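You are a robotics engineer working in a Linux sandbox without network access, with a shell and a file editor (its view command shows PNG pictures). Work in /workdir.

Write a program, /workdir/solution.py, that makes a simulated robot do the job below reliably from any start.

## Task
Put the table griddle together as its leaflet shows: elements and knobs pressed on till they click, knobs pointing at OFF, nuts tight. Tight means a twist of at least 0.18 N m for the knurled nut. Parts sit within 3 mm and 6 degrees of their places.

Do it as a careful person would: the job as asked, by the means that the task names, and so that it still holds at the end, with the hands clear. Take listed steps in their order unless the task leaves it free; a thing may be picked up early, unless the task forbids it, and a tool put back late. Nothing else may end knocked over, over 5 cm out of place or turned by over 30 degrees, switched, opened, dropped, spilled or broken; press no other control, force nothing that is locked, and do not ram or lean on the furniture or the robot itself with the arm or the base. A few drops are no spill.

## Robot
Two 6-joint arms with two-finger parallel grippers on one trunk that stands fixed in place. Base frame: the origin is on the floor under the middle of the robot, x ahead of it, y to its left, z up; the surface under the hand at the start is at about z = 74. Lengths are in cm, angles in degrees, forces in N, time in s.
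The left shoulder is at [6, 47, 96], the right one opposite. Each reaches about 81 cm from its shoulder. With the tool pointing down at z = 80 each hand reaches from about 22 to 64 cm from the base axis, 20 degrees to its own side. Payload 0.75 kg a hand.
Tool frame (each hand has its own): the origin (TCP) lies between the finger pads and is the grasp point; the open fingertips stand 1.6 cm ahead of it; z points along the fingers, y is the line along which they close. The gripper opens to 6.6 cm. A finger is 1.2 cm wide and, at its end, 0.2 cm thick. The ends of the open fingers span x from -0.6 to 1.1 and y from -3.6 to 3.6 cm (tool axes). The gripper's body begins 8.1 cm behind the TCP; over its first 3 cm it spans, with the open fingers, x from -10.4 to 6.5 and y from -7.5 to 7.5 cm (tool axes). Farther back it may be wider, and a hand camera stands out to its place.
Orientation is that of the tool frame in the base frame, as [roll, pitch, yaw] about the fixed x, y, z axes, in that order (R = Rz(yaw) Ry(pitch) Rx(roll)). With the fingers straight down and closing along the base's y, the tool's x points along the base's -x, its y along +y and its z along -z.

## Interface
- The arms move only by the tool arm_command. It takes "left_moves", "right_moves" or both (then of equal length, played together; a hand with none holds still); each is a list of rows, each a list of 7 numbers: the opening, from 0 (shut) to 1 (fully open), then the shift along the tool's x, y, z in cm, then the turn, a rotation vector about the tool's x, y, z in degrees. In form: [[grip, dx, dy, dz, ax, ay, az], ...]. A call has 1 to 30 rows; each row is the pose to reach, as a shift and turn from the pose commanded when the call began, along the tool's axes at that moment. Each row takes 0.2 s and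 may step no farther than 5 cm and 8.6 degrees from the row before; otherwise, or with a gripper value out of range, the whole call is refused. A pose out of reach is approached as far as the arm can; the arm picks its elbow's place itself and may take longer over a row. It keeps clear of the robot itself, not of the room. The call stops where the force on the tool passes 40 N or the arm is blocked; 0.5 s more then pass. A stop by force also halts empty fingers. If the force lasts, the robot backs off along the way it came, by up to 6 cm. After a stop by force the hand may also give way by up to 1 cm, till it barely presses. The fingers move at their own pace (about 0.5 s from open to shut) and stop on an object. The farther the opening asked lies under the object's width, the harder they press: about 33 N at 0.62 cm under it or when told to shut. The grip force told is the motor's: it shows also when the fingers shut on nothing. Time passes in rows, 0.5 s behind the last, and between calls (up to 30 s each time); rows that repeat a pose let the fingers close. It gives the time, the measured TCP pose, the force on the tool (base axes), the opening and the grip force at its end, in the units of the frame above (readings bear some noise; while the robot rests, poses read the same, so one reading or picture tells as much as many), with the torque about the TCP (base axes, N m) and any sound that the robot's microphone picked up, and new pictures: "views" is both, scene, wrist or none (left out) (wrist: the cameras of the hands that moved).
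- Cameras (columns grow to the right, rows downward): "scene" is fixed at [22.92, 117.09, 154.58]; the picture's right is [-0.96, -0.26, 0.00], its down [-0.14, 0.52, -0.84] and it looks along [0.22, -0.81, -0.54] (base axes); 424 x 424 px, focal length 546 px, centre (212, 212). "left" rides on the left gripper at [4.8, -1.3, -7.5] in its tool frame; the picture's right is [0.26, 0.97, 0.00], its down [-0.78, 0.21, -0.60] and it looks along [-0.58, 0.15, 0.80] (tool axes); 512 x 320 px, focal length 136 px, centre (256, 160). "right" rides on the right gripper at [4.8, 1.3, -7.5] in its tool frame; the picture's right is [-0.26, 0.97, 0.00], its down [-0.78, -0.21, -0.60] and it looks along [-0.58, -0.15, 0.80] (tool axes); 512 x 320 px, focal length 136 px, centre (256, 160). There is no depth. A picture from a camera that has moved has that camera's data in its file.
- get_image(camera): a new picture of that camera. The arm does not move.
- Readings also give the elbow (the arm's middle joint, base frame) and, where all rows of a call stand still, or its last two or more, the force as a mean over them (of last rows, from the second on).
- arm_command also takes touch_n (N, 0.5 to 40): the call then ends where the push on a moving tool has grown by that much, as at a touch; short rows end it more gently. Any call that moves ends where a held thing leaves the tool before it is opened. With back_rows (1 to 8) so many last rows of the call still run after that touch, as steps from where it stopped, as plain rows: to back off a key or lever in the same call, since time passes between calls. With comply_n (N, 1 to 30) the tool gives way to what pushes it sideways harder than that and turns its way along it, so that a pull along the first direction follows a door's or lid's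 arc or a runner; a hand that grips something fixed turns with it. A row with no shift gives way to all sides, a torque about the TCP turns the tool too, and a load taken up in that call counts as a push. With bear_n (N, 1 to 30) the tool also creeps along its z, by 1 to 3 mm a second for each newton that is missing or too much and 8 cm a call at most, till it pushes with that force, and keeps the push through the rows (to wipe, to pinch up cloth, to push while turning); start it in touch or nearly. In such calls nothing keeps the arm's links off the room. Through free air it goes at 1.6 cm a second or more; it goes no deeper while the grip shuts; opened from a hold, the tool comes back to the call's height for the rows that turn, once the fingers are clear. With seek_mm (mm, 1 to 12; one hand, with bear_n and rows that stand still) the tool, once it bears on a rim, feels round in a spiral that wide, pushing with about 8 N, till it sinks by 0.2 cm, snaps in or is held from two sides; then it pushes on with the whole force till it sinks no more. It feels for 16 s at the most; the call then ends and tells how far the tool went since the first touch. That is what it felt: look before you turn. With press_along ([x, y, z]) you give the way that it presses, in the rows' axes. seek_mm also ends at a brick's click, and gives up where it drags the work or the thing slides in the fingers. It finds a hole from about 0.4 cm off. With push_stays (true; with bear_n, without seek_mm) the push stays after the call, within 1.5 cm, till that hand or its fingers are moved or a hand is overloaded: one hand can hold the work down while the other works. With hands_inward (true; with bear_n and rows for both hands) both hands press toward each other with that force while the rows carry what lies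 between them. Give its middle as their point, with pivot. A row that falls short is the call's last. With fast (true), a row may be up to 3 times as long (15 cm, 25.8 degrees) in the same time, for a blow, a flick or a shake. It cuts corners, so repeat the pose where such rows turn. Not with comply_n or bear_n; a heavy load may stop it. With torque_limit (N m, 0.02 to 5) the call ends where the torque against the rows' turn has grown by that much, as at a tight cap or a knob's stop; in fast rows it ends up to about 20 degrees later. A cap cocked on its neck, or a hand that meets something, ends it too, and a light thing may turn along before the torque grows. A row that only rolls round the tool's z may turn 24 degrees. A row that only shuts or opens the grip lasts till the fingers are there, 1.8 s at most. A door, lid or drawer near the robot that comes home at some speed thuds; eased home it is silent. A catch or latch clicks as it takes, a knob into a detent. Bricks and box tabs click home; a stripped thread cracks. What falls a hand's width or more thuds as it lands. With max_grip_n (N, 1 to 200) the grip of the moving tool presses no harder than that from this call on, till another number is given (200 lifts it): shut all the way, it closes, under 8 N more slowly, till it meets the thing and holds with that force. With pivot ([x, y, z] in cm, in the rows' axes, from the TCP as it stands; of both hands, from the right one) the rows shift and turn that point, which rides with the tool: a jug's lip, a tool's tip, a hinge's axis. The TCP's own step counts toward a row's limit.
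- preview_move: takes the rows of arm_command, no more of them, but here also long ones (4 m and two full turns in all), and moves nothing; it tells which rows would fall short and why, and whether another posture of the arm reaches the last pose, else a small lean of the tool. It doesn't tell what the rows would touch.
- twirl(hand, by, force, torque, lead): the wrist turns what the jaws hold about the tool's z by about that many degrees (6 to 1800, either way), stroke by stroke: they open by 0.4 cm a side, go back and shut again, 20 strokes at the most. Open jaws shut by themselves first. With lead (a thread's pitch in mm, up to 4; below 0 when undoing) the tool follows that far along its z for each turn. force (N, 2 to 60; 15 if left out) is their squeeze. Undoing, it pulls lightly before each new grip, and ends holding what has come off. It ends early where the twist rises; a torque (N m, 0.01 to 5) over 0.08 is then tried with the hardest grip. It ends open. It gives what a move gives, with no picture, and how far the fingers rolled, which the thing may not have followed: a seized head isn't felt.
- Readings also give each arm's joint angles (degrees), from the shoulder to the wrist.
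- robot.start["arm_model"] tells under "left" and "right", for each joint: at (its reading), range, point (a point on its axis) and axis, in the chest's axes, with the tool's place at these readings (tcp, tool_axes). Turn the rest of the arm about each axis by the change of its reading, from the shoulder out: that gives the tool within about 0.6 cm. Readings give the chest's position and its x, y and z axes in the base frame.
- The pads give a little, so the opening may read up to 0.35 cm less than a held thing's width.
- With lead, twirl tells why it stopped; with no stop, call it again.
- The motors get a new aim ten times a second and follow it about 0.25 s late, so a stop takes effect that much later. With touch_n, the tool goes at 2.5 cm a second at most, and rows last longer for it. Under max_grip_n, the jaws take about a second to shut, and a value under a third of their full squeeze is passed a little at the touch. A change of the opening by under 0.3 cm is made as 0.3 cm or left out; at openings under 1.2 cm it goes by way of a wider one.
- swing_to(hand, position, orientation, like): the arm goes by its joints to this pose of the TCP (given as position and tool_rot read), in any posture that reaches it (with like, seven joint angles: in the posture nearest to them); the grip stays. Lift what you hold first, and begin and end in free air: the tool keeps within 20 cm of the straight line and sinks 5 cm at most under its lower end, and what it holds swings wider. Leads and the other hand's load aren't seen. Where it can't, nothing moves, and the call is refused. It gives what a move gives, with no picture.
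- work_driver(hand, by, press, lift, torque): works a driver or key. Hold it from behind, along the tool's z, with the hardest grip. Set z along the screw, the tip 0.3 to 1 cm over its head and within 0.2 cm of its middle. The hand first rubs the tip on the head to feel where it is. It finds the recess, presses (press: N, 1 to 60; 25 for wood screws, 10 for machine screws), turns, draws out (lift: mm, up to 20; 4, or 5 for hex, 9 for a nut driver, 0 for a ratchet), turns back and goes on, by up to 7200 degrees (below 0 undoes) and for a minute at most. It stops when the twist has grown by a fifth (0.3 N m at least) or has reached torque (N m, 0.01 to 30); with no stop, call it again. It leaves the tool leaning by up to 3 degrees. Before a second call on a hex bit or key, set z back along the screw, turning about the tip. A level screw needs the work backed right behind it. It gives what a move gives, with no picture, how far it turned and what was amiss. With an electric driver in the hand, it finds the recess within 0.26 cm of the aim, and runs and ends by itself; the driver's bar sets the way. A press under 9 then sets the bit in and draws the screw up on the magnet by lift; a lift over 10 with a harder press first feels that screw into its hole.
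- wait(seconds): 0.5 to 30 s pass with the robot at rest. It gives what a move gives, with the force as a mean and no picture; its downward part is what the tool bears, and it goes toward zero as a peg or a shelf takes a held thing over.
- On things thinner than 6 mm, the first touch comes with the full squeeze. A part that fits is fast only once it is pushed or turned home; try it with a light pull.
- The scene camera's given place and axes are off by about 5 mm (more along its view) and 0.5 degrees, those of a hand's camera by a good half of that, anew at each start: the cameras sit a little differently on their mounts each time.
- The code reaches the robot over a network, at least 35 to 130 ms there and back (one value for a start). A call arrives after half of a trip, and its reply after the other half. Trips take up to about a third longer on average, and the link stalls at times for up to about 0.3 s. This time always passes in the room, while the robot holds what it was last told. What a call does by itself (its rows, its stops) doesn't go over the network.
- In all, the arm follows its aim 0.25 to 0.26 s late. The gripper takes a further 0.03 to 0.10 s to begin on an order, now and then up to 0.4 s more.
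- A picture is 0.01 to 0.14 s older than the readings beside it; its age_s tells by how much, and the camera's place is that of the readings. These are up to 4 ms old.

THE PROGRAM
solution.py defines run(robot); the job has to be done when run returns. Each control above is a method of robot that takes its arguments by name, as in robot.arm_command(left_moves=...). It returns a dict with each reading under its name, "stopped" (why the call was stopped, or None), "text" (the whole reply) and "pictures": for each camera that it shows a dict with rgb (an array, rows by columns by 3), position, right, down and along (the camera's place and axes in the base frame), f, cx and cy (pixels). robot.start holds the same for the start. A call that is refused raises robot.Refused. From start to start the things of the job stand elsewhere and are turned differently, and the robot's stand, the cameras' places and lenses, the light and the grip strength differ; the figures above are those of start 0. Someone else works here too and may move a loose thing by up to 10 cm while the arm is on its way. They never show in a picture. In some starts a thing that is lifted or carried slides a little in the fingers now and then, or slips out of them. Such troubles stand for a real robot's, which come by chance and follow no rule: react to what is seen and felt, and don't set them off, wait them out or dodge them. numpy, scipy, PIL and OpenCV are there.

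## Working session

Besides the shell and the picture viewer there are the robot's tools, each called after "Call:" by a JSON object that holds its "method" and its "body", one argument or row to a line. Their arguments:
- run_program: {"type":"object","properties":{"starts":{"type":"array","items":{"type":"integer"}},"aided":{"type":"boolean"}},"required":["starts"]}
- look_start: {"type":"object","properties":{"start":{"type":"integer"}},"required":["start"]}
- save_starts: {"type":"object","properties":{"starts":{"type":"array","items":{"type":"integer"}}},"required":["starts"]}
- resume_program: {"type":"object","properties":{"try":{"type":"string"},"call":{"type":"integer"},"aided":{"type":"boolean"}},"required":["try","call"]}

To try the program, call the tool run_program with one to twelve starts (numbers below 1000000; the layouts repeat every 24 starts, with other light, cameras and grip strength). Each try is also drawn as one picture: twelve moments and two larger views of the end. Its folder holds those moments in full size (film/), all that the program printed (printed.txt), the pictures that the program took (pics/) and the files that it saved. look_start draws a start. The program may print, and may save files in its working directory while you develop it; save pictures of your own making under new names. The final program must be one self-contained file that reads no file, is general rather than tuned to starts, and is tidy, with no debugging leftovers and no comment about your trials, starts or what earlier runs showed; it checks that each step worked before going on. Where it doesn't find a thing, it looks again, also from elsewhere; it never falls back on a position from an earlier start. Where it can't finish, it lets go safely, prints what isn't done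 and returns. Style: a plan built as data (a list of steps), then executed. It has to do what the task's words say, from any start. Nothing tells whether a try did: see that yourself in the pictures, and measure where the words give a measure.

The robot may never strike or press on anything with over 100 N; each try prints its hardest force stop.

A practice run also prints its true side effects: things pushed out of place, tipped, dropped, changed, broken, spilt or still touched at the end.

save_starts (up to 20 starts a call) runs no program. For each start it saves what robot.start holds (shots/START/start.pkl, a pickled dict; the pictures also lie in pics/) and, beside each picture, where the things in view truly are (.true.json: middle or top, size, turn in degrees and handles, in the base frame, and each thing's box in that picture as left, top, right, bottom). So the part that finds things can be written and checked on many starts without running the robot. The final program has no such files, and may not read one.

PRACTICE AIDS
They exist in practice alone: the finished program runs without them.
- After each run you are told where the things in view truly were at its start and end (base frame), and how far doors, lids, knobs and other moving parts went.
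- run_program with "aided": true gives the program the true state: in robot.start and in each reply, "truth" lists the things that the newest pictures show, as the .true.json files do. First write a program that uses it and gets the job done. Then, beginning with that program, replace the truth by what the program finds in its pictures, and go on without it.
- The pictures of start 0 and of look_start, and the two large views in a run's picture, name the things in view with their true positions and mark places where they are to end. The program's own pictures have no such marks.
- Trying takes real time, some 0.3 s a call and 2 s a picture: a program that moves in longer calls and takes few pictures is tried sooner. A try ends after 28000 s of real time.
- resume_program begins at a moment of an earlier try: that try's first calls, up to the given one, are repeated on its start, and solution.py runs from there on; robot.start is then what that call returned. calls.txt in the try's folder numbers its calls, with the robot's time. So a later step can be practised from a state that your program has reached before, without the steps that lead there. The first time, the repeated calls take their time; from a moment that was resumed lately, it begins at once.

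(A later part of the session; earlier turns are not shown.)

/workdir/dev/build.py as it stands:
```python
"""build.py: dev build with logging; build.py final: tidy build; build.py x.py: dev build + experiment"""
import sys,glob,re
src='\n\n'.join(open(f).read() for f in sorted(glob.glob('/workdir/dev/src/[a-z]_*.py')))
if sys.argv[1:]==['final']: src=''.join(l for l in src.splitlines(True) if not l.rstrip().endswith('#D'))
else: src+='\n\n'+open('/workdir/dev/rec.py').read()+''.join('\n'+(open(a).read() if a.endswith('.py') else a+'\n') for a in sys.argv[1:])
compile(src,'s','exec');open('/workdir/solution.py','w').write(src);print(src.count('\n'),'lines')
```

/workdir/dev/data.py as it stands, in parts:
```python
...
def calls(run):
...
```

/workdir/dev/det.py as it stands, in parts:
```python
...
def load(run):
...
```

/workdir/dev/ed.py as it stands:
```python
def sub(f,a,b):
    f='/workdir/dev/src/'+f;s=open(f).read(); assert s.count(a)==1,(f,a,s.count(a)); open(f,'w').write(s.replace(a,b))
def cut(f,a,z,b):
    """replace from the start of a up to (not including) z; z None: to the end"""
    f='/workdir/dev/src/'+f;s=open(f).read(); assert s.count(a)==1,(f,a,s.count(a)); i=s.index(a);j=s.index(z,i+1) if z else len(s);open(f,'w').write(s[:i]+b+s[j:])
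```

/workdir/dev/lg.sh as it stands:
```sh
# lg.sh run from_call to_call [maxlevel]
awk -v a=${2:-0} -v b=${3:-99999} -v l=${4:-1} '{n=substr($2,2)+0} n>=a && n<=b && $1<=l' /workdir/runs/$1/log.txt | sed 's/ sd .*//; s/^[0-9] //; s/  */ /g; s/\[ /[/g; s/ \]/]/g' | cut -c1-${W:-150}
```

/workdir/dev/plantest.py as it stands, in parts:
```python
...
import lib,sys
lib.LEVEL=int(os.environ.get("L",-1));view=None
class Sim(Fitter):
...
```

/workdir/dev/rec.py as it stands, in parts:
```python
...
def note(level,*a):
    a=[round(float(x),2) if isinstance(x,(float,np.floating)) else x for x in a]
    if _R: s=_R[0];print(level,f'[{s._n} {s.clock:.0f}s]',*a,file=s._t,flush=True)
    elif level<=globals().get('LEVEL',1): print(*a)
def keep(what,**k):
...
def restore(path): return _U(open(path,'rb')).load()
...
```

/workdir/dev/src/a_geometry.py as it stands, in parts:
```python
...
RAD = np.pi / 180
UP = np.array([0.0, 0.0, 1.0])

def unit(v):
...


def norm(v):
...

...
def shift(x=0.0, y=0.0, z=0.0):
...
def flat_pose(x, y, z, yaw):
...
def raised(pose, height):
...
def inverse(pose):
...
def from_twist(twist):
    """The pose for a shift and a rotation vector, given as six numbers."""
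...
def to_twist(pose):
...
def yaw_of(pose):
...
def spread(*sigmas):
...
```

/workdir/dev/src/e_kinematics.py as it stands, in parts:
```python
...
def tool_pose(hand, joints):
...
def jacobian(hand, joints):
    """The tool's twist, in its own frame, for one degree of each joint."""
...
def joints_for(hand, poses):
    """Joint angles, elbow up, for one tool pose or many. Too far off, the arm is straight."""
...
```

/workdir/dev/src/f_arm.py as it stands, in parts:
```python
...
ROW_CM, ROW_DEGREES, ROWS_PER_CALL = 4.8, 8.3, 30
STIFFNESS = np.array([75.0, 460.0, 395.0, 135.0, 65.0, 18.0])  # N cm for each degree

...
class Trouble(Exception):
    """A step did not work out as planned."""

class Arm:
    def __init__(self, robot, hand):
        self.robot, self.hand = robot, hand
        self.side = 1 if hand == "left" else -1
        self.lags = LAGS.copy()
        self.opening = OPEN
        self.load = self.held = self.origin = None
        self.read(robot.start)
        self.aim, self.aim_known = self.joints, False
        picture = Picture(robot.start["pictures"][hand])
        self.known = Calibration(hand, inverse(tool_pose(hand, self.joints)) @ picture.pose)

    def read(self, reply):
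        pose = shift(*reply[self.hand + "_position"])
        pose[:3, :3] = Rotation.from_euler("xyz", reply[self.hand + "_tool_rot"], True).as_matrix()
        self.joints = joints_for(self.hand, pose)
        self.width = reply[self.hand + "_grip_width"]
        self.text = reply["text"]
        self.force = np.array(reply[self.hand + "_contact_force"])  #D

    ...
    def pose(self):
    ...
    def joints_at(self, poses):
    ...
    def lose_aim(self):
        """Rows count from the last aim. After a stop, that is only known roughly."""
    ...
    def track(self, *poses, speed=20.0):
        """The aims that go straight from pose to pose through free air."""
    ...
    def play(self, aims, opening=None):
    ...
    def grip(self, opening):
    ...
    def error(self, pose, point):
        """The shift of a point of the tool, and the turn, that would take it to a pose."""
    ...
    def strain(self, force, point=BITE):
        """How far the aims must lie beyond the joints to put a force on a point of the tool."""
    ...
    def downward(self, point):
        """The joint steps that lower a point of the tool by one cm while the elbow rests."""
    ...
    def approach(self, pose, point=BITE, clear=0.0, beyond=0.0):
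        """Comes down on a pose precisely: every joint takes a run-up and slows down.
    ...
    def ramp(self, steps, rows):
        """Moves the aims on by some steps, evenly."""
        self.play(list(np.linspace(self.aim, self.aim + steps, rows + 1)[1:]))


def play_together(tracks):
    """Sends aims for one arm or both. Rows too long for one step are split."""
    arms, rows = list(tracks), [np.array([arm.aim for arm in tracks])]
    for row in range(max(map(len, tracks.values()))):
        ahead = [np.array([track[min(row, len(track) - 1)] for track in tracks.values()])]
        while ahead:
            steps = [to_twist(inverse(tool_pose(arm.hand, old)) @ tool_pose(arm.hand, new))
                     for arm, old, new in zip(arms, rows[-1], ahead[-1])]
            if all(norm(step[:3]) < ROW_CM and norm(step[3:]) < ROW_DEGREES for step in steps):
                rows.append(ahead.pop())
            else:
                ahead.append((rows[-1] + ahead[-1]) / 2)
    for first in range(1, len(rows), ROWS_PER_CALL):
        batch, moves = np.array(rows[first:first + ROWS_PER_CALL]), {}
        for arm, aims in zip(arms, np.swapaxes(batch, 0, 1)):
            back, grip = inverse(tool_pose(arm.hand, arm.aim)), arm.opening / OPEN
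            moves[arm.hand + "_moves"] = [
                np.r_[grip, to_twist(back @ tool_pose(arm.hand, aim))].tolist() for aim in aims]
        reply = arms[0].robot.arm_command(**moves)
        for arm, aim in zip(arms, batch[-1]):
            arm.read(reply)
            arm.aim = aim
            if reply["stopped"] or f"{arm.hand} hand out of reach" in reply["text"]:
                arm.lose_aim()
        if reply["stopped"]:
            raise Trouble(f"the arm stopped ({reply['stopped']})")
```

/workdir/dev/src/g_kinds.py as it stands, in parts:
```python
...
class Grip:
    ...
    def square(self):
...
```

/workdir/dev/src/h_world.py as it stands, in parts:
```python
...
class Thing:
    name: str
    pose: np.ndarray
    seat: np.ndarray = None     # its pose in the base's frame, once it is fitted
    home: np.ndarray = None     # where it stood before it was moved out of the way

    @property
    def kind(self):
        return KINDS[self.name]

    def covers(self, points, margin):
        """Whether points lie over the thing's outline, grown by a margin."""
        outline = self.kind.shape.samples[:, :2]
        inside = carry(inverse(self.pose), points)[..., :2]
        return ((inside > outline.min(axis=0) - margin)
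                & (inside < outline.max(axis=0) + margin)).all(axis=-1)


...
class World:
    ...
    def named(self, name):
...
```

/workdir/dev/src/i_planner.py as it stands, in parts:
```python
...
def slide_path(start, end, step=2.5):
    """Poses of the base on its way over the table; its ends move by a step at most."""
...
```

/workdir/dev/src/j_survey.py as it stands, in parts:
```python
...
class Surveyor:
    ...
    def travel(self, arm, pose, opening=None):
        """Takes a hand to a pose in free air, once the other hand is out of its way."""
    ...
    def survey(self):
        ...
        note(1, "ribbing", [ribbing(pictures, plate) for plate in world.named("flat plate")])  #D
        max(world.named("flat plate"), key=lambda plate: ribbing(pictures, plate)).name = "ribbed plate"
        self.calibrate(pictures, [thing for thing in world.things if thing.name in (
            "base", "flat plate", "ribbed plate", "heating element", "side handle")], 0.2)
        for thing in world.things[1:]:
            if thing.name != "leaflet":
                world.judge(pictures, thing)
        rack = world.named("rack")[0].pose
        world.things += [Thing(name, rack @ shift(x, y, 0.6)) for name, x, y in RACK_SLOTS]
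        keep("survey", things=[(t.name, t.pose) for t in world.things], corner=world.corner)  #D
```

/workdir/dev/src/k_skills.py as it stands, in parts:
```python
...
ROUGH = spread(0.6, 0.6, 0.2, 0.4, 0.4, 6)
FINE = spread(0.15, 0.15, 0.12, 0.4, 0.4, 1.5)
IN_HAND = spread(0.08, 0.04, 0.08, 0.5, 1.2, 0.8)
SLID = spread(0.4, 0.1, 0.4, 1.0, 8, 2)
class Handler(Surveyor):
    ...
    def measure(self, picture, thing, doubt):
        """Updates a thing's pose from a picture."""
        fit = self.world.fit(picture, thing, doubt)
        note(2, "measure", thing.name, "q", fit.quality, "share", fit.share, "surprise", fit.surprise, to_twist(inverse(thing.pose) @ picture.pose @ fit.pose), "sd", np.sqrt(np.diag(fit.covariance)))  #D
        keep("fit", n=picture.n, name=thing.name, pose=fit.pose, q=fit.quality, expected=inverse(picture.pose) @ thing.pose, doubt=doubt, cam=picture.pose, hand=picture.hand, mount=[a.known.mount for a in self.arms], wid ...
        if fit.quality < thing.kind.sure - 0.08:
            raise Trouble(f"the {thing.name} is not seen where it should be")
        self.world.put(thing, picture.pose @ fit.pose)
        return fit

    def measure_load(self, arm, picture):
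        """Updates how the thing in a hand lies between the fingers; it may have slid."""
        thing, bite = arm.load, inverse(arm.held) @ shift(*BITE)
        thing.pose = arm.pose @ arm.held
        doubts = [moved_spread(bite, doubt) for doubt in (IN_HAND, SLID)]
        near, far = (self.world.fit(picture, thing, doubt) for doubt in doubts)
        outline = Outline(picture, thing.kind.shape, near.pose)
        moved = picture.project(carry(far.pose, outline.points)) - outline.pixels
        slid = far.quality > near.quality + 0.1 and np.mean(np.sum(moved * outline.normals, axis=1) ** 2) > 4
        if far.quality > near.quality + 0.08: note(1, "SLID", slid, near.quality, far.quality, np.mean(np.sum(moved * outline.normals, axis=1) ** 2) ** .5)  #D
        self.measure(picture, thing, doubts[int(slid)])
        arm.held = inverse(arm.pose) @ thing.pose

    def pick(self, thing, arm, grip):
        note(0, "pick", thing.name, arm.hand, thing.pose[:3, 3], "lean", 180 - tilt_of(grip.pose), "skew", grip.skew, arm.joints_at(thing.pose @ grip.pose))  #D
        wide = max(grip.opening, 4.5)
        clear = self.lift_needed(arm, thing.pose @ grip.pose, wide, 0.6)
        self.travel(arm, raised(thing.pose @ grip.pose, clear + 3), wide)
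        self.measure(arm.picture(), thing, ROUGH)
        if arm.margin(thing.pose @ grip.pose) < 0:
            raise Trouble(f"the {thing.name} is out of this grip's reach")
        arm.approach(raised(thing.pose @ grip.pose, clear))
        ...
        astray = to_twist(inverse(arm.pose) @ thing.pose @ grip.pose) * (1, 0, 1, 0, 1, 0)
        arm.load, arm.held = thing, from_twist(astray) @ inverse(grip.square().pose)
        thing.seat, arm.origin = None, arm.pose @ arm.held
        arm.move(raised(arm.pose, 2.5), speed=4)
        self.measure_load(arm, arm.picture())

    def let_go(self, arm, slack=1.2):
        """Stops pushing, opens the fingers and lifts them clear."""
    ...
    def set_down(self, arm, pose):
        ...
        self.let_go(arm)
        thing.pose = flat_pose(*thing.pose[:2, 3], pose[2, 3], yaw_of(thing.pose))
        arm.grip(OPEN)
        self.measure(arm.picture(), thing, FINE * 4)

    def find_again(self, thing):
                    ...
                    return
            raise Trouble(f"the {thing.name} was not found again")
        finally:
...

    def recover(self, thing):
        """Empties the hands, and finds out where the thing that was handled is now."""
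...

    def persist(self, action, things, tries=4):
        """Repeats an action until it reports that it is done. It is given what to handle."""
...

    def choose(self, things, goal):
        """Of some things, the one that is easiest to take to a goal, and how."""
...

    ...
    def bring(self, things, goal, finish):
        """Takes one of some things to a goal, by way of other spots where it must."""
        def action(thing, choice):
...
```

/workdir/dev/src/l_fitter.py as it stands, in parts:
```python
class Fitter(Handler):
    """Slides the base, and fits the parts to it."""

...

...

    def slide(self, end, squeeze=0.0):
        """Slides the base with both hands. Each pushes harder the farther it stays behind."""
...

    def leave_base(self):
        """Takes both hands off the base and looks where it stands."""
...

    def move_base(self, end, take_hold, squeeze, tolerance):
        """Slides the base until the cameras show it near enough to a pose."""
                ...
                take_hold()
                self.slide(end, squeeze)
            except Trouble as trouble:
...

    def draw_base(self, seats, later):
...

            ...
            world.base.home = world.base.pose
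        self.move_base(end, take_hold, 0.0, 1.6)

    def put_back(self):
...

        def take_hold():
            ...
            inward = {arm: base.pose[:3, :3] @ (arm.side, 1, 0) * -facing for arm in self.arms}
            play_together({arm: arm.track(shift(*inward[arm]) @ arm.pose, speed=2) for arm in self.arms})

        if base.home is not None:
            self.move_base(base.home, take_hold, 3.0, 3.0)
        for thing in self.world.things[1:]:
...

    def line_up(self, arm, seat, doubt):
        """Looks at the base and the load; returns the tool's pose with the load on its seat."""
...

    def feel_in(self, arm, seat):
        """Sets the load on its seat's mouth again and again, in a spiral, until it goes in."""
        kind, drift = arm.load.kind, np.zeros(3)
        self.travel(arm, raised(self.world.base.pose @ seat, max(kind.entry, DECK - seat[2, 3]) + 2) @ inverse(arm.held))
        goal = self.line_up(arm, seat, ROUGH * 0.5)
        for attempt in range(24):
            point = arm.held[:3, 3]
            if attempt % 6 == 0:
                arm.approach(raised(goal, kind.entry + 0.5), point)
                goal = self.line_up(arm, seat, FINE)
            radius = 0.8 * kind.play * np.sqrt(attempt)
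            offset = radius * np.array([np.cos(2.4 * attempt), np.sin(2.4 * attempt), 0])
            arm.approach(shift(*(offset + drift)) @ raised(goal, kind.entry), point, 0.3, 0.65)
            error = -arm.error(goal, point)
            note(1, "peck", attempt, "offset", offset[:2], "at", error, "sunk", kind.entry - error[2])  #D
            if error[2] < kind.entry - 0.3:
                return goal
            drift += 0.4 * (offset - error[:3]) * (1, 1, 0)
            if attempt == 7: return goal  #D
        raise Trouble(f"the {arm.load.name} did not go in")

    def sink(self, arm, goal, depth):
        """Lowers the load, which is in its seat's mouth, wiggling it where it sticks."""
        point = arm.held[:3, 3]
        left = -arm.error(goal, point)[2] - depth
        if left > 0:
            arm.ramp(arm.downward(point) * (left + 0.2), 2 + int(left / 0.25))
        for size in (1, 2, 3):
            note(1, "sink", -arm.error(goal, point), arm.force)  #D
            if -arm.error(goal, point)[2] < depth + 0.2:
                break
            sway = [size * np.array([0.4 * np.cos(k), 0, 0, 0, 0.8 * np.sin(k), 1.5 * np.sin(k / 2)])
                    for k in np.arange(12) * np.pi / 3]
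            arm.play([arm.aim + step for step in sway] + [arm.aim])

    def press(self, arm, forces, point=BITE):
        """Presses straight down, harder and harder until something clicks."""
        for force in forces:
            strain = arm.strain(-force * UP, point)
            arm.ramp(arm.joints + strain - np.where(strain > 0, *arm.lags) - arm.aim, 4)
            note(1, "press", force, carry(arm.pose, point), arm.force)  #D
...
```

```bash
cd /workdir/dev; cat > e.py <<'E'
from ed import *
cut('l_fitter.py','    def slide(self','    def leave_base','''    def slide(self, end, push, lift):
        """Slides the base with both hands. Each pushes harder the farther it stays behind."""
        base = self.world.base
        start = flat_pose(*base.pose[:3, 3], yaw_of(base.pose))
        holds = {arm: inverse(start) @ arm.pose for arm in self.arms}
        forces = {arm: push * unit((end @ holds[arm] - arm.pose)[:3, 3] * LEVEL) for arm in self.arms}
        path, behind = [start] + slide_path(start, end, 1.4), 0.0
        for _ in range(len(path) + 12):
            if behind < 1.0 and len(path) > 1:
                path.pop(0)
            tracks = {}
            for arm in self.arms:
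                aim = (arm.joints_at(path[0] @ holds[arm]) - arm.lags.mean(axis=0)
                       + arm.strain(forces[arm] + lift * UP))
                tracks[arm] = np.linspace(arm.aim, np.clip(aim, JOINT_LOW, JOINT_HIGH), 5)[1:]
            play_together(tracks)
            lags = {arm: arm.error(path[0] @ holds[arm], BITE)[:3] * LEVEL for arm in self.arms}
            behind = max(map(norm, lags.values()))
            note(2, "slide", len(path), *[np.r_[arm.error(path[0] @ holds[arm], BITE)[:3], forces[arm][:2], arm.force] for arm in self.arms])  #D
            self.world.put(base, shift(*-np.mean(list(lags.values()), axis=0)) @ path[0])
            if len(path) == 1 and behind < 0.6:
                break
            for arm, lag in lags.items():
                force = forces[arm] + 1.8 * lag
                forces[arm] = force * min(1, 22 / (norm(force) + 1e-6))

''')
sub('a_geometry.py','UP = np.array([0.0, 0.0, 1.0])','UP, LEVEL = np.array([0.0, 0.0, 1.0]), np.array([1.0, 1.0, 0.0])')
sub('l_fitter.py','def move_base(self, end, take_hold, squeeze, tolerance)','def move_base(self, end, take_hold, push, lift, tolerance)')
sub('l_fitter.py','self.slide(end, squeeze)','self.slide(end, push, lift)')
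sub('l_fitter.py','self.move_base(end, take_hold, 0.0, 1.6)','self.move_base(end, take_hold, 6.5, 0.0, 1.6)')
sub('l_fitter.py','self.move_base(base.home, take_hold, 3.0, 3.0)','self.move_base(base.home, take_hold, 9.0, 5.0, 3.0)')
sub('l_fitter.py','shift(*inward[arm]) @ arm.pose','shift(*0.6 * inward[arm]) @ arm.pose')
E
python e.py; sed -i "s/globals().get('LEVEL',1)/globals().get('LOGLEVEL',1)/" rec.py; sed -i 's/lib.LEVEL/lib.LOGLEVEL/' plantest.py; python build.py "RESUME='/workdir/runs/018_start13/state_22.pkl'"
```

```text
2123 lines
```

Call:
{"method": "resume_program", "body": {
  "try": "018_start13",
  "call": 674
}}

```text
start 13: the program ran to its end; ended at 1420 s after 43 calls; force stops 2, the hardest at 40 N; side effects: tg pin block was pushed out of place; picture: runs/022_start13/film.png
truly, at the start (base frame, cm): griddle base middle [54.0, 0.5, 77.5], turned -91.0 degrees; long splash guard middle [53.1, -36.1, 77.7], turned -9.0 degrees; grease cup middle [36.7, -11.5, 75.4], turned 98.0 degrees; ceramic rest middle [54.2, -27.1, 74.6], turned -93.0 degrees; ribbed plate middle [34.4, 26.5, 75.3], turned -83.0 degrees; lock pin middle [56.4, -20.3, 75.5], turned -81.0 degrees; side handle middle [36.9, 37.9, 74.7], turned -89.0 degrees; short splash guard middle [45.0, -38.1, 77.7], turned -9.0 degrees; ceramic rest middle [61.7, -26.0, 74.6], turned -133.0 degrees; flat plate middle [50.2, 26.5, 75.3], turned -87.0 degrees; lock pin middle [27.1, -18.7, 75.5], turned 94.0 degrees; side handle middle [68.9, 37.6, 74.7], turned -30.0 degrees; short splash guard middle [60.2, -40.4, 77.7], turned -9.0 degrees; heating element middle [30.8, -29.0, 74.7], turned -92.0 degrees; knurled nut middle [65.2, 27.7, 74.6], turned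 75.0 degrees; heating element middle [46.7, -26.2, 74.7], turned -91.0 degrees
truly, at the end (base frame, cm): griddle base middle [44.5, 1.3, 77.5], turned -66.0 degrees; long splash guard middle [52.9, 5.0, 81.5], turned 114.0 degrees; grease cup middle [41.9, -10.6, 80.5], turned -66.0 degrees; ribbed plate middle [43.7, 7.9, 80.5], turned -66.0 degrees; lock pin middle [48.8, 10.1, 79.7], turned -58.0 degrees; side handle middle [36.3, 37.2, 74.7], turned 95.0 degrees; short splash guard middle [41.0, 14.3, 81.5], turned -156.0 degrees; flat plate middle [48.8, -3.7, 80.5], turned -66.0 degrees; lock pin middle [53.9, -1.4, 79.7], turned 91.0 degrees; side handle middle [52.7, -12.4, 79.1], turned 114.0 degrees; short splash guard middle [51.6, -9.9, 81.5], turned 24.0 degrees; knurled nut middle [39.8, 16.8, 80.6], turned 132.0 degrees; knurled nut middle [70.7, 26.8, 74.6], turned 120.0 degrees; control knob middle [38.4, -3.7, 81.3], turned -48.0 degrees; control knob middle [58.6, 36.7, 75.2], turned 53.0 degrees; control knob middle [27.2, 15.2, 75.2], turned -173.0 degrees
Trying again: the arm stopped (stopped in row 4 (left hand): the force on the tool passed its limit at 40 N (the readings are from after the stop); the commanded pose is now the measured one)
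Stopped, because the base is not seen where it should be. Not done: put back what was moved
```

```bash
cd /workdir/dev; W=170 sh lg.sh 022_start13 0 9999 2 | grep -v "measure" | head -50
```

```text
[674 0s] hold left 0.05 [-14.4 -10.15 4.35] 0.0
[674 0s] hold right 0.03 [14.4 -10.15 4.35] 0.0
[675 1349s] SAID arm_command ['left hand out of reach, approached as far as the arm can: row 12 (row 12: joint 5 at its end (1 is at the shoulder); short by 1.3 cm and 2.
[679 1360s] SAID arm_command ["left hand out of reach, approached as far as the arm can: row 20 (row 20: the arm would meet the robot's body; short by 0.3 cm and 0.0 degr
[683 1368s] SAID arm_command ["left hand out of reach, approached as far as the arm can: row 1 (row 1: the arm would meet the robot's body; short by 0.4 cm and 1.0 degree
[684 1370s] slide 15 [-3.61 -1.71 0.12 8.2 3.72 2. -2.3 -0.4] [-0.07 0.11 -0.18 7.77 4.55 -13.5 -8.1 -0.1]
[685 1371s] slide 15 [-0.85 -0.38 0.08 1.69 0.65 -1.3 2.4 -0.4] [-0.08 0.09 -0.18 7.64 4.74 -10.8 -7.2 0.]
[686 1372s] slide 14 [0.23 0.02 0.04 0.17 -0.04 -1.3 2.2 -0.5] [0.52 0.52 -0.27 7.49 4.9 -21.8 -18.1 1.1]
[687 1374s] slide 13 [-0.05 0.01 -0.06 0.58 -0.01 -1.6 3. -0.5] [0.16 0.54 -0.46 8.44 5.83 -20.7 -16.6 2.8]
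[688 1375s] slide 12 [-0.06 0.04 -0.16 0.49 -0. -0.4 1. 0.4] [0.17 0.42 -0.62 8.73 6.8 -21.3 -18.2 9.4]
[689 1377s] slide 11 [-0.09 -0.05 -0.19 0.37 0.07 -2. 3.1 -0.4] [0.02 0.44 -0.63 9.04 7.55 -19. -20.2 -3.3]
[690 1378s] slide 10 [-0.05 -0.01 -0.22 0.21 -0.02 -1.9 4.9 0.1] [-0.28 0.54 -0.63 9.08 8.33 -21.2 -21.7 2.6]
[691 1380s] slide 9 [0.07 0.12 -0.27 0.11 -0.04 -2.7 3.8 0.6] [-0.39 0.62 -0.65 8.58 9.3 -21.4 -25. 5.1]
[692 1381s] slide 8 [0.02 0.04 -0.23 0.24 0.18 -2.6 3.9 0.4] [-0.59 0.51 -0.64 7.87 10.42 -17.7 -24.6 1.2]
[693 1383s] slide 7 [0.44 0.04 -0.25 0.28 0.25 -5.7 4.8 1.3] [-0.54 0.49 -0.68 6.81 11.34 -15.9 -26.2 1.7]
[694 1384s] slide 6 [1.29 0.71 -0.32 1.08 0.32 -11.8 5.5 4.9] [-0.25 0.59 -0.65 5.84 12.23 -17.8 -29.2 5.7]
[695 1385s] slide 6 [1.22 0.74 -0.32 3.41 1.6 -11.7 1.3 8.3] [-0.28 0.56 -0.65 5.38 13.28 -15. -28.8 5.4]
[696 1387s] slide 6 [0.92 0.58 -0.35 5.61 2.93 -16.9 2.3 8.] [-0.42 0.32 -0.65 4.87 14.3 -12.1 -27.4 0.]
[697 1388s] slide 6 [0.67 0.43 -0.35 7.27 3.97 -20.1 1.5 13.3] [-0.41 0.19 -0.65 4.11 14.87 -10.6 -26.6 -1.6]
[698 1390s] slide 5 [-1.08 -1.53 -0.45 8.48 4.74 -19.7 9.3 10.8] [-0.03 -1.09 -0.94 3.37 15.22 -3.3 -18.2 -4.8]
[699 1391s] slide 5 [-1.12 -1.53 -0.45 6.53 1.99 -19.2 14. 10.4] [-0.04 -1.09 -0.94 3.31 13.25 -4.3 -16.6 -1.4]
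[700 1393s] slide 5 [-1.14 -1.45 -0.45 4.52 -0.76 -13.9 18.2 9.6] [-0.05 -1.08 -0.95 3.23 11.29 -3.9 -12.3 -0.6]
[701 1394s] slide 5 [-1.11 -1.39 -0.47 2.48 -3.38 -12.5 21.5 10.8] [-0.05 -1.07 -0.95 3.15 9.34 -3.5 -8.8 -2.7]
[702 1396s] slide 5 [-1.07 -1.32 -0.44 0.48 -5.89 -6.4 23. 11.3] [-0.08 -1.1 -1.09 3.07 7.42 -1.2 -3.9 -1.3]
[703 1397s] slide 5 [-0.03 -0.11 -0.36 -1.43 -8.27 -5.5 24.5 9.6] [-0.09 -1.09 -1.11 2.93 5.43 0. -0.9 -0.4]
[704 1398s] slide 5 [-0.02 -0.11 -0.36 -1.48 -8.48 -5.3 21.2 7.7] [-0.34 -0.52 -1.12 2.77 3.47 -2. -1.2 0.5]
[705 1400s] slide 4 [1.23 0.49 -0.38 -1.51 -8.68 -9.3 21.9 9.5] [0.33 -0.03 -1.2 2.15 2.54 -12.6 -10.3 8.6]
[706 1401s] slide 4 [1.19 0.5 -0.36 0.7 -7.8 -15.7 23.1 13.7] [0.32 -0.04 -1.2 2.74 2.48 -12.9 -10.1 7.2]
[707 1403s] slide 4 [1.15 0.52 -0.32 2.84 -6.89 -15.9 21.1 17.6] [0.31 -0.04 -1.19 3.31 2.41 -10.4 -8.3 7.3]
[708 1404s] slide 4 [1.13 0.5 -0.31 4.92 -5.96 -21. 18.2 14.5] [0.29 -0.04 -1.19 3.87 2.35 -12.9 -9.4 5.6]
[709 1406s] slide 4 [1.11 0.5 -0.29 6.95 -5.06 -25.8 22.4 11.9] [0.28 -0.04 -1.19 4.39 2.28 -15. -10.6 6.6]
[710 1407s] slide 4 [1.06 0.48 -0.3 8.95 -4.16 -27.4 18.4 14.7] [0.24 -0.02 -1.19 4.9 2.22 -13.4 -7.7 13.5]
[711 1409s] SAID arm_command stopped in row 4 (left hand): the force on the tool passed its limit at 40 N (the readings are from after the stop); the commanded pose is no
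[711 1409s] TROUBLE the arm stopped (stopped in row 4 (left hand): the force on the tool passed its limit at 40 N (the readings are from after the stop); the commanded po
[715 1413s] STOPPED the base is not seen where it should be
```

```bash
cd /workdir/dev; cat > t.py <<'E'
from lib import *
D=[]
for run,st in (('014_start13','014_start13/state_1'),('014_start9','014_start9/state_1')):
    w,_,n0=restore(f'../runs/{st}.pkl');aim={a.hand:tool_pose(a.hand,a.aim) for a in w.arms}
    for nm,k,r in calls(run):
        if r['n']<=n0 or nm!='arm_command': continue
        if r['stopped'] or 'out of reach' in r['text']: break
        for a in w.arms:
            h=a.hand
            if h+'_moves' in k:
                aim[h]=aim[h]@from_twist(np.array(k[h+'_moves'][-1][1:]));a.read(r)
                T=tool_pose(h,a.joints);J=np.kron(np.eye(2),T[:3,:3])@jacobian(h,a.joints)
                F=np.array(r[h+'_contact_force']);M=np.array(r[h+'_moment'])*100
                tau=J[:3].T@F/RAD+J[3:].T@M
                D.append(np.r_[tau,a.joints-joints_for(h,aim[h]),F,M,r['n']])
D=np.array(D);big=np.linalg.norm(D[:,12:14],axis=1)>9
print(D[big][::3].round(1))
for j in range(6): print(j,1/np.polyfit(D[:,j],D[:,6+j],1)[0],np.corrcoef(D[:,j],D[:,6+j])[0,1])
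E
timeout 200 python t.py
```

```text
[[ -16.3  -27.4 -226.7    1.8 -190.1    0.3   -0.     2.5    0.1   -0.1    0.     0.1   10.6    2.4   -2.4    1.    11.     1.   139. ]
 [ -69.7 -480.7 -578.8  -29.1 -309.3   -1.6   -1.     1.7   -1.5   -0.4   -0.5    0.7   12.4    7.6    4.2   10.   -12.     2.   169. ]
 [ 560.5 -477.4 -488.   226.8 -193.     1.6    4.7    1.5   -0.9    1.5   -0.2    0.6   14.5    1.5    5.8   -9.   -16.    -4.   171. ]
 [   6.7 -398.  -581.6   15.2 -285.5   -0.7   -0.5    1.3   -0.8   -0.1   -0.6    0.6   11.2    8.8    3.4   16.    16.     2.   172. ]
 [ 519.6  -23.6 -332.8  178.9 -245.    -6.4    5.1    1.7   -1.4    1.5    0.1    0.4   15.7   -1.7   -3.9  -42.   -13.     0.   174. ]
 [ -95.2 -366.  -561.6  -35.5 -264.4   -7.3   -1.     1.3   -0.7   -0.    -0.7    0.    11.     6.2    3.3   14.    -5.     8.   175. ]
 [ 464.6   87.8 -253.4  166.1 -223.7  -14.9    5.1    1.4   -0.9    1.4    0.2    0.    13.9   -2.9   -6.2  -44.   -26.     7.   177. ]
 [  -7.3 -637.3  -62.5   17.4  211.     7.7   -0.2   -0.4    0.2   -0.1    0.8    0.6   -5.8   -9.8   15.2  -27.    -2.    -4.   257. ]
 [-125.5 -134.8 -460.   -40.2 -342.1    8.6   -1.3    1.4   -0.8   -0.4   -1.1    0.7   14.1    7.8   -2.7   29.   -20.    -5.   213. ]
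 [ 512.7 -453.7 -492.5  206.7 -210.4   14.2    4.5    1.6   -1.     1.5   -0.1    0.5   14.3    0.6    5.3   -4.   -16.   -15.   215. ]
 [-103.8 -267.5 -529.9  -33.5 -285.     2.7   -1.     1.3   -0.8   -0.3   -0.8    0.7   12.6    7.4    0.8   14.    13.    -1.   216. ]
 [ 609.2 -135.7 -307.9  202.4 -177.6    6.2    5.     1.3   -0.5    1.5   -0.4    0.6   15.1    1.8   -0.4  -36.     4.    -9.   218. ]
 [-155.1 -244.9 -460.2  -47.6 -244.4   -1.3   -1.2    1.4   -0.9   -0.4   -0.5    0.4   10.4    4.3    0.9   42.    -9.     6.   219. ]
 [ 616.9 -349.5 -332.5  256.3  -90.     4.4    5.4    1.3   -0.5    1.6   -0.3    0.6   14.1    2.9    5.6    6.   -26.    -5.   221. ]
 [   0.2 -568.3  -58.9   15.4  156.     2.1   -0.3   -0.4   -0.1   -0.2    0.9    0.6   -4.9   -8.4   13.6  -25.    -2.     1.   250. ]
 [  36.7 -617.7  -56.1   18.9  195.4    1.2   -0.3   -0.5   -0.1   -0.2    1.     0.4   -5.5   -8.6   15.3  -48.    13.    14.   264. ]
 [ -50.8   74.9  180.4    3.1  204.2   -2.4   -0.2    0.7    0.4    0.2   -0.3   -0.4   -6.    -9.3    0.9   12.    -3.     5.   271. ]]
0 114.55022776964276 0.9645393151625222
1 427.56477604914573 0.7133810715856985
2 438.3520901140362 0.7228359531508276
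3 136.78877185296932 0.8423280893151864
4 505.5147838221717 0.6041751557421985
5 40.79192064903475 0.34951090126952694
```

```bash
cd /workdir/dev; cat > e.py <<'E'
from ed import *
sub('f_arm.py','np.array([75.0, 460.0, 395.0, 135.0, 65.0, 18.0])','np.array([105.0, 460.0, 395.0, 135.0, 80.0, 18.0])')
sub('f_arm.py','''        self.load = self.held = self.origin = None
''','''        self.load = self.held = self.gripped = self.origin = None
        self.clicks = 0
''')
sub('f_arm.py','''        self.text = reply["text"]
''','''        self.clicks += "snap" in reply["text"] or "click" in reply["text"]
''')
sub('f_arm.py','''        self.play(list(np.linspace(self.aim, self.aim + steps, rows + 1)[1:]))
''','''        self.play(list(np.linspace(self.aim, self.aim + steps, rows + 1)[1:]))

    def bear(self, force, point=BITE):
        """Presses down with about this force on what the tool touches."""
        strain = self.strain(-force * UP, point)
        self.ramp(self.joints + strain - np.where(strain > 0, *self.lags) - self.aim, 4)

    def sway(self, force):
        """Leans to all sides in turn, and twists a little to and fro."""
        angles = np.arange(12) * np.pi / 3
        self.play([self.aim + self.strain(force * np.array([np.cos(angle), np.sin(angle), 0]))
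                   + np.eye(6)[5] * 0.7 * force * np.sin(angle / 2) for angle in angles] + [self.aim])
''')
sub('f_arm.py','''        ahead = [np.array([track[min(row, len(track) - 1)] for track in tracks.values()])]
''','''        ahead = [np.clip([track[min(row, len(track) - 1)] for track in tracks.values()],
                         JOINT_LOW - 0.6, JOINT_HIGH + 0.6)]
''')
sub('h_world.py','''    home: np.ndarray = None     # where it stood before it was moved out of the way

''','''    home: np.ndarray = None     # where it stood before it was moved out of the way
    level: float = TABLE        # the height of what it stands on, if it stands upright

''')
sub('h_world.py','''    def covers(self''','''    @property
    def resting_pose(self):
        if self.level is None:
            return self.pose
        return flat_pose(*self.pose[:2, 3], self.level, yaw_of(self.pose))

    def covers(self''')
sub('j_survey.py','Thing(name, rack @ shift(x, y, 0.6)) for','Thing(name, rack @ shift(x, y, 0.6), level=TABLE + 0.6)\n                         for')
sub('k_skills.py','''        fit = self.world.fit(picture, thing, doubt)
        note(2''','''        thing.pose = thing.resting_pose
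        fit = self.world.fit(picture, thing, doubt)
        note(2''')
sub('k_skills.py','''        thing, bite = arm.load, inverse(arm.held) @ shift(*BITE)
        thing.pose = arm.pose @ arm.held
''','''        thing, bite = arm.load, inverse(arm.gripped) @ shift(*BITE)
        thing.pose = arm.pose @ arm.gripped
''')
sub('k_skills.py','''        arm.held = inverse(arm.pose) @ thing.pose
''','''        arm.held = inverse(arm.pose) @ thing.pose
        if slid:
            arm.gripped = arm.held
''')
sub('k_skills.py','IN_HAND = spread(0.08, 0.04, 0.08, 0.5, 1.2, 0.8)','IN_HAND = spread(0.1, 0.05, 0.08, 0.7, 1.8, 1.0)')
sub('k_skills.py','''        arm.load, arm.held = thing, from_twist(astray) @ inverse(grip.square().pose)
        thing.seat, arm.origin = None, arm.pose @ arm.held
''','''        arm.held = arm.gripped = from_twist(astray) @ inverse(grip.square().pose)
        arm.load, arm.origin, arm.clicks = thing, arm.pose @ arm.held, 0
        thing.seat = thing.level = None
''')
sub('k_skills.py','''        thing.pose = flat_pose(*thing.pose[:2, 3], pose[2, 3], yaw_of(thing.pose))
''','''        thing.level = pose[2, 3]
''')
cut('k_skills.py','    def persist','    def choose','''    def persist(self, action, choose):
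        """Repeats an action on what is chosen for it, until it reports that it is done."""
        failed = None
        for _ in range(7):
            try:
                if failed:
                    self.recover(failed)
                    failed = None
                failed, choice = choose()
                if action(failed, choice):
                    return
                failed = None
            except Trouble as trouble:
                note(0, "TROUBLE", trouble)  #D
                if failed is None or isinstance(trouble, Lost):
                    raise
                print("Trying again:", trouble)
        raise Trouble("it did not work in several tries")

''')
sub('k_skills.py','raise Trouble(f"the {thing.name} was not found again")','raise Lost(f"the {thing.name} was not found again")')
sub('f_arm.py','''class Arm:''','''class Lost(Trouble):
    """A thing was looked for everywhere in vain."""


class Arm:''')
cut('l_fitter.py','    def feel_in',None,'''    def feel_in(self, arm, seat):
        """Sets the load on its seat's mouth again and again, in a spiral, until it goes in."""
        kind, drift = arm.load.kind, np.zeros(3)
        height = max(kind.entry, DECK - seat[2, 3]) + 2
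        self.travel(arm, raised(self.world.base.pose @ seat, height) @ inverse(arm.held))
        goal = self.line_up(arm, seat, ROUGH * 0.5)
        for attempt in range(20):
            point = arm.held[:3, 3]
            if attempt % 5 == 0:
                arm.approach(raised(goal, kind.entry + 0.5), point, 0.3)
                goal = self.line_up(arm, seat, FINE)
            radius = 0.9 * kind.play * np.sqrt(attempt)
            offset = radius * np.array([np.cos(2.4 * attempt), np.sin(2.4 * attempt), 0])
            arm.approach(shift(*(offset + drift)) @ raised(goal, kind.entry), point, 0.3, 0.95)
            error = -arm.error(goal, point)
            note(1, "peck", attempt, "offset", offset[:2], "at", error, "sunk", kind.entry - error[2])  #D
            if arm.clicks or kind.entry - error[2] > np.clip(0.4 * kind.entry, 0.33, 0.45) - 0.12 * (kind.fixing == "screw"):
                return goal
            drift += 0.4 * (offset - error[:3]) * LEVEL
        raise Trouble(f"the {arm.load.name} did not go in")

    def sink(self, arm, goal):
        """Lowers the load from its seat's mouth to the bottom, swaying it where it sticks."""
        point, drop = arm.held[:3, 3], arm.load.kind.drop
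        for force in (0, 2, 3.5, 5):
            left = -arm.error(goal, point)[2] - drop
            note(1, "sink", force, -arm.error(goal, point), arm.force)  #D
            if left < (0.2 if force else 0.05):
                return
            if force:
                arm.bear(5 + force)
                arm.sway(force)
            else:
                arm.ramp(arm.downward(point) * (left + 0.1), 2 + int(left / 0.25))
        if -arm.error(goal, point)[2] - drop > 0.45:
            raise Trouble(f"the {arm.load.name} sticks above its seat")

    def press(self, arm, goal):
        """Presses the load straight down, harder and harder until it clicks."""
        for force in (10, 16, 21, 25, 28, 31):
            if not arm.clicks:
                arm.bear(force)
                note(1, "press", force, -arm.error(goal, BITE)[:3], arm.force)  #D
        if not arm.clicks:
            raise Trouble(f"the {arm.load.name} did not click")

    def screw(self, arm, goal):
        """Spins the nut down until it takes the full twist and turns no farther."""
        for _ in range(7):
            reply = self.robot.twirl(hand=arm.hand, by=1200, force=60, torque=NUT_TORQUE, lead=NUT_LEAD)
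            arm.read(reply)
            arm.lose_aim()
            arm.opening = arm.width
            note(1, "twirl", -arm.error(goal, BITE), arm.width)  #D
            if "torque" in (reply["stopped"] or "") and reply["fingers rolled"] < 45:
                return
        raise Trouble("the nut does not get tight")

    def check(self, arm, thing, seat):
        """Looks whether a part that was let go sits on its seat."""
        arm.grip(OPEN)
        picture = arm.picture()
        self.measure(picture, self.world.base, FINE * 9)
        thing.pose = self.world.base.pose @ seat
        seated, astray = (self.world.fit(picture, thing, doubt) for doubt in (SEATED, ASTRAY))
        note(0, "CHECK", thing.name, "seated", seated.quality, "astray", astray.quality, "share", seated.share, to_twist(inverse(thing.pose) @ picture.pose @ astray.pose))  #D
        keep("fit", n=picture.n, name=thing.name, pose=seated.pose)  #D
        thing.seat = seat

    def fit(self, name, seat):
        """Fits one more part of a kind."""
        def finish(arm, twin):
            thing = arm.load
            fasten = {"lay": self.sink, "click": self.press, "screw": self.screw}[thing.kind.fixing]
            fasten(arm, self.feel_in(arm, seat @ twin))
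            if name == "lock pin": z = arm.pose[2, 3]; arm.bear(10); z1 = arm.pose[2, 3]; arm.bear(22); note(1, "PINPRESS", z1 - z, arm.pose[2, 3] - z, arm.clicks)  #D
            self.let_go(arm, 0.6)
            self.check(arm, thing, seat @ twin)
        loose = [thing for thing in self.world.named(name) if thing.seat is None]
        self.bring(loose, self.goal(name, seat), finish)
''')
sub('l_fitter.py','class Fitter(Handler):','''NUT_TORQUE, NUT_LEAD = 0.28, 1.0
SEATED, ASTRAY = spread(0.07, 0.07, 0.05, 0.5, 0.5, 0.8), spread(0.4, 0.4, 0.4, 4, 4, 4)


class Fitter(Handler):''')
E
python e.py; python build.py
```

```text
2158 lines
```

Call:
{"method": "run_program", "body": {
  "starts": [2,10,16,17]
}}

```text
start 2: the program ran to its end; ended at 1136 s after 643 calls; force stops 0; side effects: tg pin block was pushed out of place; picture: runs/023_start2/film.png
truly, at the start (base frame, cm): griddle base middle [53.0, -0.5, 77.5], turned -86.0 degrees; long splash guard middle [44.0, -37.9, 77.7], turned 1.0 degrees; grease cup middle [30.2, -17.5, 75.4], turned 128.0 degrees; ceramic rest middle [62.5, -24.4, 74.6], turned 140.0 degrees; ribbed plate middle [33.5, 25.6, 75.3], turned -84.0 degrees; lock pin middle [37.6, -22.6, 75.5], turned 143.0 degrees; side handle middle [32.1, 39.6, 74.7], turned -122.0 degrees; short splash guard middle [36.4, -41.3, 77.7], turned 1.0 degrees; ceramic rest middle [75.0, -30.2, 74.6], turned 141.0 degrees; flat plate middle [50.6, 27.8, 75.3], turned -86.0 degrees; lock pin middle [37.1, 7.8, 75.5], turned 47.0 degrees; side handle middle [46.5, 37.6, 74.7], turned -91.0 degrees; short splash guard middle [51.8, -41.0, 77.7], turned 1.0 degrees; heating element middle [29.9, -27.4, 74.7], turned 0.0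 degrees; knurled nut middle [57.8, 41.6, 74.6], turned 160.0 degrees; heating element middle [47.3, -29.2, 74.7], turned -98.0 degrees
truly, at the end (base frame, cm): griddle base middle [35.2, -4.7, 77.5], turned -86.0 degrees; long splash guard middle [44.0, -37.9, 77.7], turned 1.0 degrees; grease cup middle [65.6, -39.6, 75.4], turned -174.0 degrees; ribbed plate middle [36.7, 1.7, 80.5], turned -86.0 degrees; lock pin middle [43.1, -10.5, 79.7], turned -83.0 degrees; side handle middle [38.4, -20.6, 79.1], turned 95.0 degrees; short splash guard middle [36.4, -41.3, 77.7], turned 1.0 degrees; flat plate middle [37.7, -10.9, 80.5], turned -85.0 degrees; lock pin middle [42.2, 2.2, 79.7], turned 62.0 degrees; side handle middle [36.0, 11.4, 79.1], turned -85.0 degrees; knurled nut middle [36.0, 11.4, 81.0], turned -48.0 degrees; knurled nut middle [62.8, 36.3, 74.6], turned -148.0 degrees; control knob middle [62.1, 30.0, 75.2], turned -84.0 degrees; control knob middle [53.5, -24.0, 75.2], turned -128.0 degrees; control knob middle [38.2, -32.4, 75.2], turned 4.0 degrees; bun top middle [31.5, -48.6, 75.6], turned 90.0 degrees
Trying again: the grease cup is not seen where it should be
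Trying again: the ceramic rest did not go in
Trying again: the nut does not get tight
Stopped, because the knurled nut was not found again. Not done: fit a knurled nut; fit a knurled nut; fit a short guard; fit a short guard; fit a long guard; fit a grease cup; fit a knob; fit a knob; fit a knob; put back what was moved

start 10: the program ran to its end; ended at 729 s after 412 calls; force stops 0; side effects: tg pin block was pushed out of place; picture: runs/023_start10/film.png
truly, at the start (base frame, cm): griddle base middle [51.4, 7.8, 77.5], turned -93.0 degrees; long splash guard middle [41.1, -25.5, 77.7], turned 0.0 degrees; grease cup middle [28.0, -4.0, 75.4], turned 94.0 degrees; ceramic rest middle [58.4, -17.4, 74.6], turned 48.0 degrees; ribbed plate middle [33.7, 36.4, 75.3], turned -101.0 degrees; lock pin middle [35.6, 3.4, 75.5], turned -162.0 degrees; side handle middle [34.1, 47.4, 74.7], turned -89.0 degrees; short splash guard middle [33.4, -28.7, 77.7], turned 0.0 degrees; ceramic rest middle [69.3, -18.8, 74.6], turned 64.0 degrees; flat plate middle [49.8, 37.0, 75.3], turned -89.0 degrees; lock pin middle [36.7, -3.6, 75.5], turned -75.0 degrees; side handle middle [51.8, 49.2, 74.7], turned -71.0 degrees; short splash guard middle [48.8, -28.7, 77.7], turned 0.0 degrees; heating element middle [31.8, -16.5, 74.7], turned 76.0 degrees; knurled nut middle [67.5, 37.7, 74.6], turned 125.0 degrees; heating element middle [45.0, -17.1, 74.7], turned -93.0 degrees
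truly, at the end (base frame, cm): griddle base middle [34.7, 6.8, 77.5], turned -92.0 degrees; long splash guard middle [41.1, -25.5, 77.7], turned 0.0 degrees; grease cup middle [61.4, 42.0, 75.4], turned -173.0 degrees; ribbed plate middle [33.7, 36.4, 75.3], turned -101.0 degrees; lock pin middle [60.1, 35.1, 75.5], turned -110.0 degrees; side handle middle [34.1, 47.4, 74.7], turned -89.0 degrees; short splash guard middle [33.4, -28.7, 77.7], turned 0.0 degrees; ceramic rest middle [32.9, 0.5, 76.8], turned 88.0 degrees; flat plate middle [49.8, 37.0, 75.3], turned -89.0 degrees; lock pin middle [59.6, -29.6, 75.5], turned -79.0 degrees; side handle middle [51.8, 49.2, 74.7], turned -71.0 degrees; short splash guard middle [48.8, -28.7, 77.7], turned 0.0 degrees; heating element middle [31.8, -16.5, 74.7], turned 76.0 degrees; knurled nut middle [67.5, 37.7, 74.6], turned 125.0 degrees; heating element middle [45.0, -17.1, 74.7], turned -93.0 degrees; knurled nut middle [63.0, 31.2, 74.6], turned -57.0 degrees
Trying again: the ceramic rest is not seen where it should be
Trying again: the ceramic rest is not seen where it should be
Trying again: the fingers missed the heating element
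Trying again: the fingers missed the heating element
Trying again: the fingers missed the heating element
Trying again: the fingers missed the heating element
Trying again: the fingers missed the heating element
Trying again: the fingers missed the heating element
Trying again: the fingers missed the heating element
Stopped, because it did not work in several tries. Not done: fit a heating element; fit a heating element; draw the base within reach; fit a ribbed plate; fit a flat plate; fit a lock pin; fit a lock pin; fit a side handle; fit a side handle; fit a knurled nut; fit a knurled nut; fit a short guard; fit a short guard; fit a long guard; fit a grease cup; fit a knob; fit a knob; fit a knob; put back what was moved

start 16: the program ran to its end; ended at 789 s after 460 calls; force stops 0; side effects: tg pin block was pushed out of place; picture: runs/023_start16/film.png
truly, at the start (base frame, cm): griddle base middle [54.6, -5.2, 77.5], turned -90.0 degrees; long splash guard middle [46.8, -41.0, 77.7], turned 2.0 degrees; grease cup middle [41.0, -18.2, 75.4], turned -87.0 degrees; ceramic rest middle [68.9, -21.6, 74.6], turned 98.0 degrees; ribbed plate middle [39.5, 22.0, 75.3], turned 104.0 degrees; lock pin middle [35.3, 9.5, 75.5], turned -38.0 degrees; side handle middle [37.0, 34.3, 74.7], turned -86.0 degrees; short splash guard middle [39.2, -44.5, 77.7], turned 2.0 degrees; ceramic rest middle [69.1, -31.2, 74.6], turned -166.0 degrees; flat plate middle [54.8, 22.0, 75.3], turned -89.0 degrees; lock pin middle [37.3, -4.1, 75.5], turned -119.0 degrees; side handle middle [48.6, 33.4, 74.7], turned -92.0 degrees; short splash guard middle [54.6, -43.9, 77.7], turned 2.0 degrees; heating element middle [37.4, -29.7, 74.7], turned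 -83.0 degrees; knurled nut middle [62.0, 33.4, 74.6], turned 119.0 degrees; heating element middle [50.1, -30.1, 74.7], turned -164.0 degrees
truly, at the end (base frame, cm): griddle base middle [39.2, -6.4, 77.5], turned -91.0 degrees; long splash guard middle [46.8, -41.0, 77.7], turned 2.0 degrees; grease cup middle [58.5, -32.8, 75.4], turned -103.0 degrees; ribbed plate middle [41.5, 0.0, 80.5], turned -91.0 degrees; lock pin middle [31.0, 12.8, 74.8], turned 18.0 degrees; side handle middle [37.0, 34.3, 74.7], turned -86.0 degrees; short splash guard middle [39.2, -44.5, 77.7], turned 2.0 degrees; flat plate middle [41.1, -12.8, 80.5], turned -91.0 degrees; lock pin middle [42.9, -34.8, 75.5], turned -107.0 degrees; side handle middle [48.6, 33.4, 74.7], turned -92.0 degrees; short splash guard middle [54.6, -43.9, 77.7], turned 2.0 degrees; knurled nut middle [62.0, 33.4, 74.6], turned 119.0 degrees; knurled nut middle [69.4, 28.0, 74.6], turned -103.0 degrees; control knob middle [63.3, -26.8, 75.2], turned -69.0 degrees; control knob middle [67.6, 34.4, 75.2], turned -34.0 degrees; control knob middle [66.6, -43.7, 75.2], turned -83.0 degrees
Trying again: the ceramic rest did not go in
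Trying again: the ceramic rest is not seen where it should be
Trying again: the ceramic rest is not seen where it should be
Trying again: the ceramic rest is not seen where it should be
Trying again: the lock pin is not seen where it should be
Trying again: the lock pin is not seen where it should be
Trying again: the lock pin is not seen where it should be
Trying again: the lock pin is not seen where it should be
Trying again: the lock pin is not seen where it should be
Trying again: the lock pin is not seen where it should be
Trying again: the lock pin is not seen where it should be
Stopped, because it did not work in several tries. Not done: fit a lock pin; fit a lock pin; fit a side handle; fit a side handle; fit a knurled nut; fit a knurled nut; fit a short guard; fit a short guard; fit a long guard; fit a grease cup; fit a knob; fit a knob; fit a knob; put back what was moved

start 17: the program ran to its end; ended at 497 s after 269 calls; force stops 0; side effects: tg pin block was pushed out of place; picture: runs/023_start17/film.png
truly, at the start (base frame, cm): griddle base middle [51.2, 9.3, 77.5], turned -86.0 degrees; long splash guard middle [42.3, -27.5, 77.7], turned 3.0 degrees; grease cup middle [34.2, -5.3, 75.4], turned -49.0 degrees; ceramic rest middle [68.6, -21.0, 74.6], turned -84.0 degrees; ribbed plate middle [34.3, 37.0, 75.3], turned -106.0 degrees; lock pin middle [26.9, -6.4, 75.5], turned 30.0 degrees; side handle middle [38.4, 48.8, 74.7], turned -93.0 degrees; short splash guard middle [34.7, -31.1, 77.7], turned 3.0 degrees; ceramic rest middle [60.6, -18.2, 74.6], turned 142.0 degrees; flat plate middle [49.9, 39.1, 75.3], turned -89.0 degrees; lock pin middle [34.4, 1.7, 75.5], turned 153.0 degrees; side handle middle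 [72.5, 39.1, 74.7], turned 179.0 degrees; short splash guard middle [50.1, -30.4, 77.7], turned 3.0 degrees; heating element middle [30.4, -18.1, 74.7], turned -93.0 degrees; knurled nut middle [61.9, 48.7, 74.6], turned 30.0 degrees; heating element middle [44.8, -16.7, 74.7], turned 72.0 degrees
truly, at the end (base frame, cm): griddle base middle [41.6, 4.8, 77.5], turned -59.0 degrees; long splash guard middle [42.3, -27.5, 77.7], turned 3.0 degrees; grease cup middle [61.9, -30.4, 75.4], turned -9.0 degrees; ceramic rest middle [37.0, 9.4, 76.8], turned 121.0 degrees; ribbed plate middle [34.3, 37.0, 75.3], turned -106.0 degrees; lock pin middle [26.9, -6.4, 75.5], turned 30.0 degrees; side handle middle [38.4, 48.8, 74.7], turned -93.0 degrees; short splash guard middle [34.7, -31.1, 77.7], turned 3.0 degrees; ceramic rest middle [60.3, -9.1, 74.6], turned 140.0 degrees; flat plate middle [49.9, 39.1, 75.3], turned -89.0 degrees; lock pin middle [25.6, 16.0, 75.5], turned 177.0 degrees; side handle middle [72.5, 39.1, 74.7], turned 179.0 degrees; short splash guard middle [50.1, -30.4, 77.7], turned 3.0 degrees; heating element middle [30.4, -18.1, 74.7], turned -93.0 degrees; knurled nut middle [61.9, 48.7, 74.6], turned 30.0 degrees; heating element middle [44.8, -16.7, 74.7], turned 72.0 degrees
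Trying again: the ceramic rest is not seen where it should be
Stopped, because no grip takes the ceramic rest to its place. Not done: fit a ceramic rest; fit a heating element; fit a heating element; draw the base within reach; fit a ribbed plate; fit a flat plate; fit a lock pin; fit a lock pin; fit a side handle; fit a side handle; fit a knurled nut; fit a knurled nut; fit a short guard; fit a short guard; fit a long guard; fit a grease cup; fit a knob; fit a knob; fit a knob; put back what was moved
```

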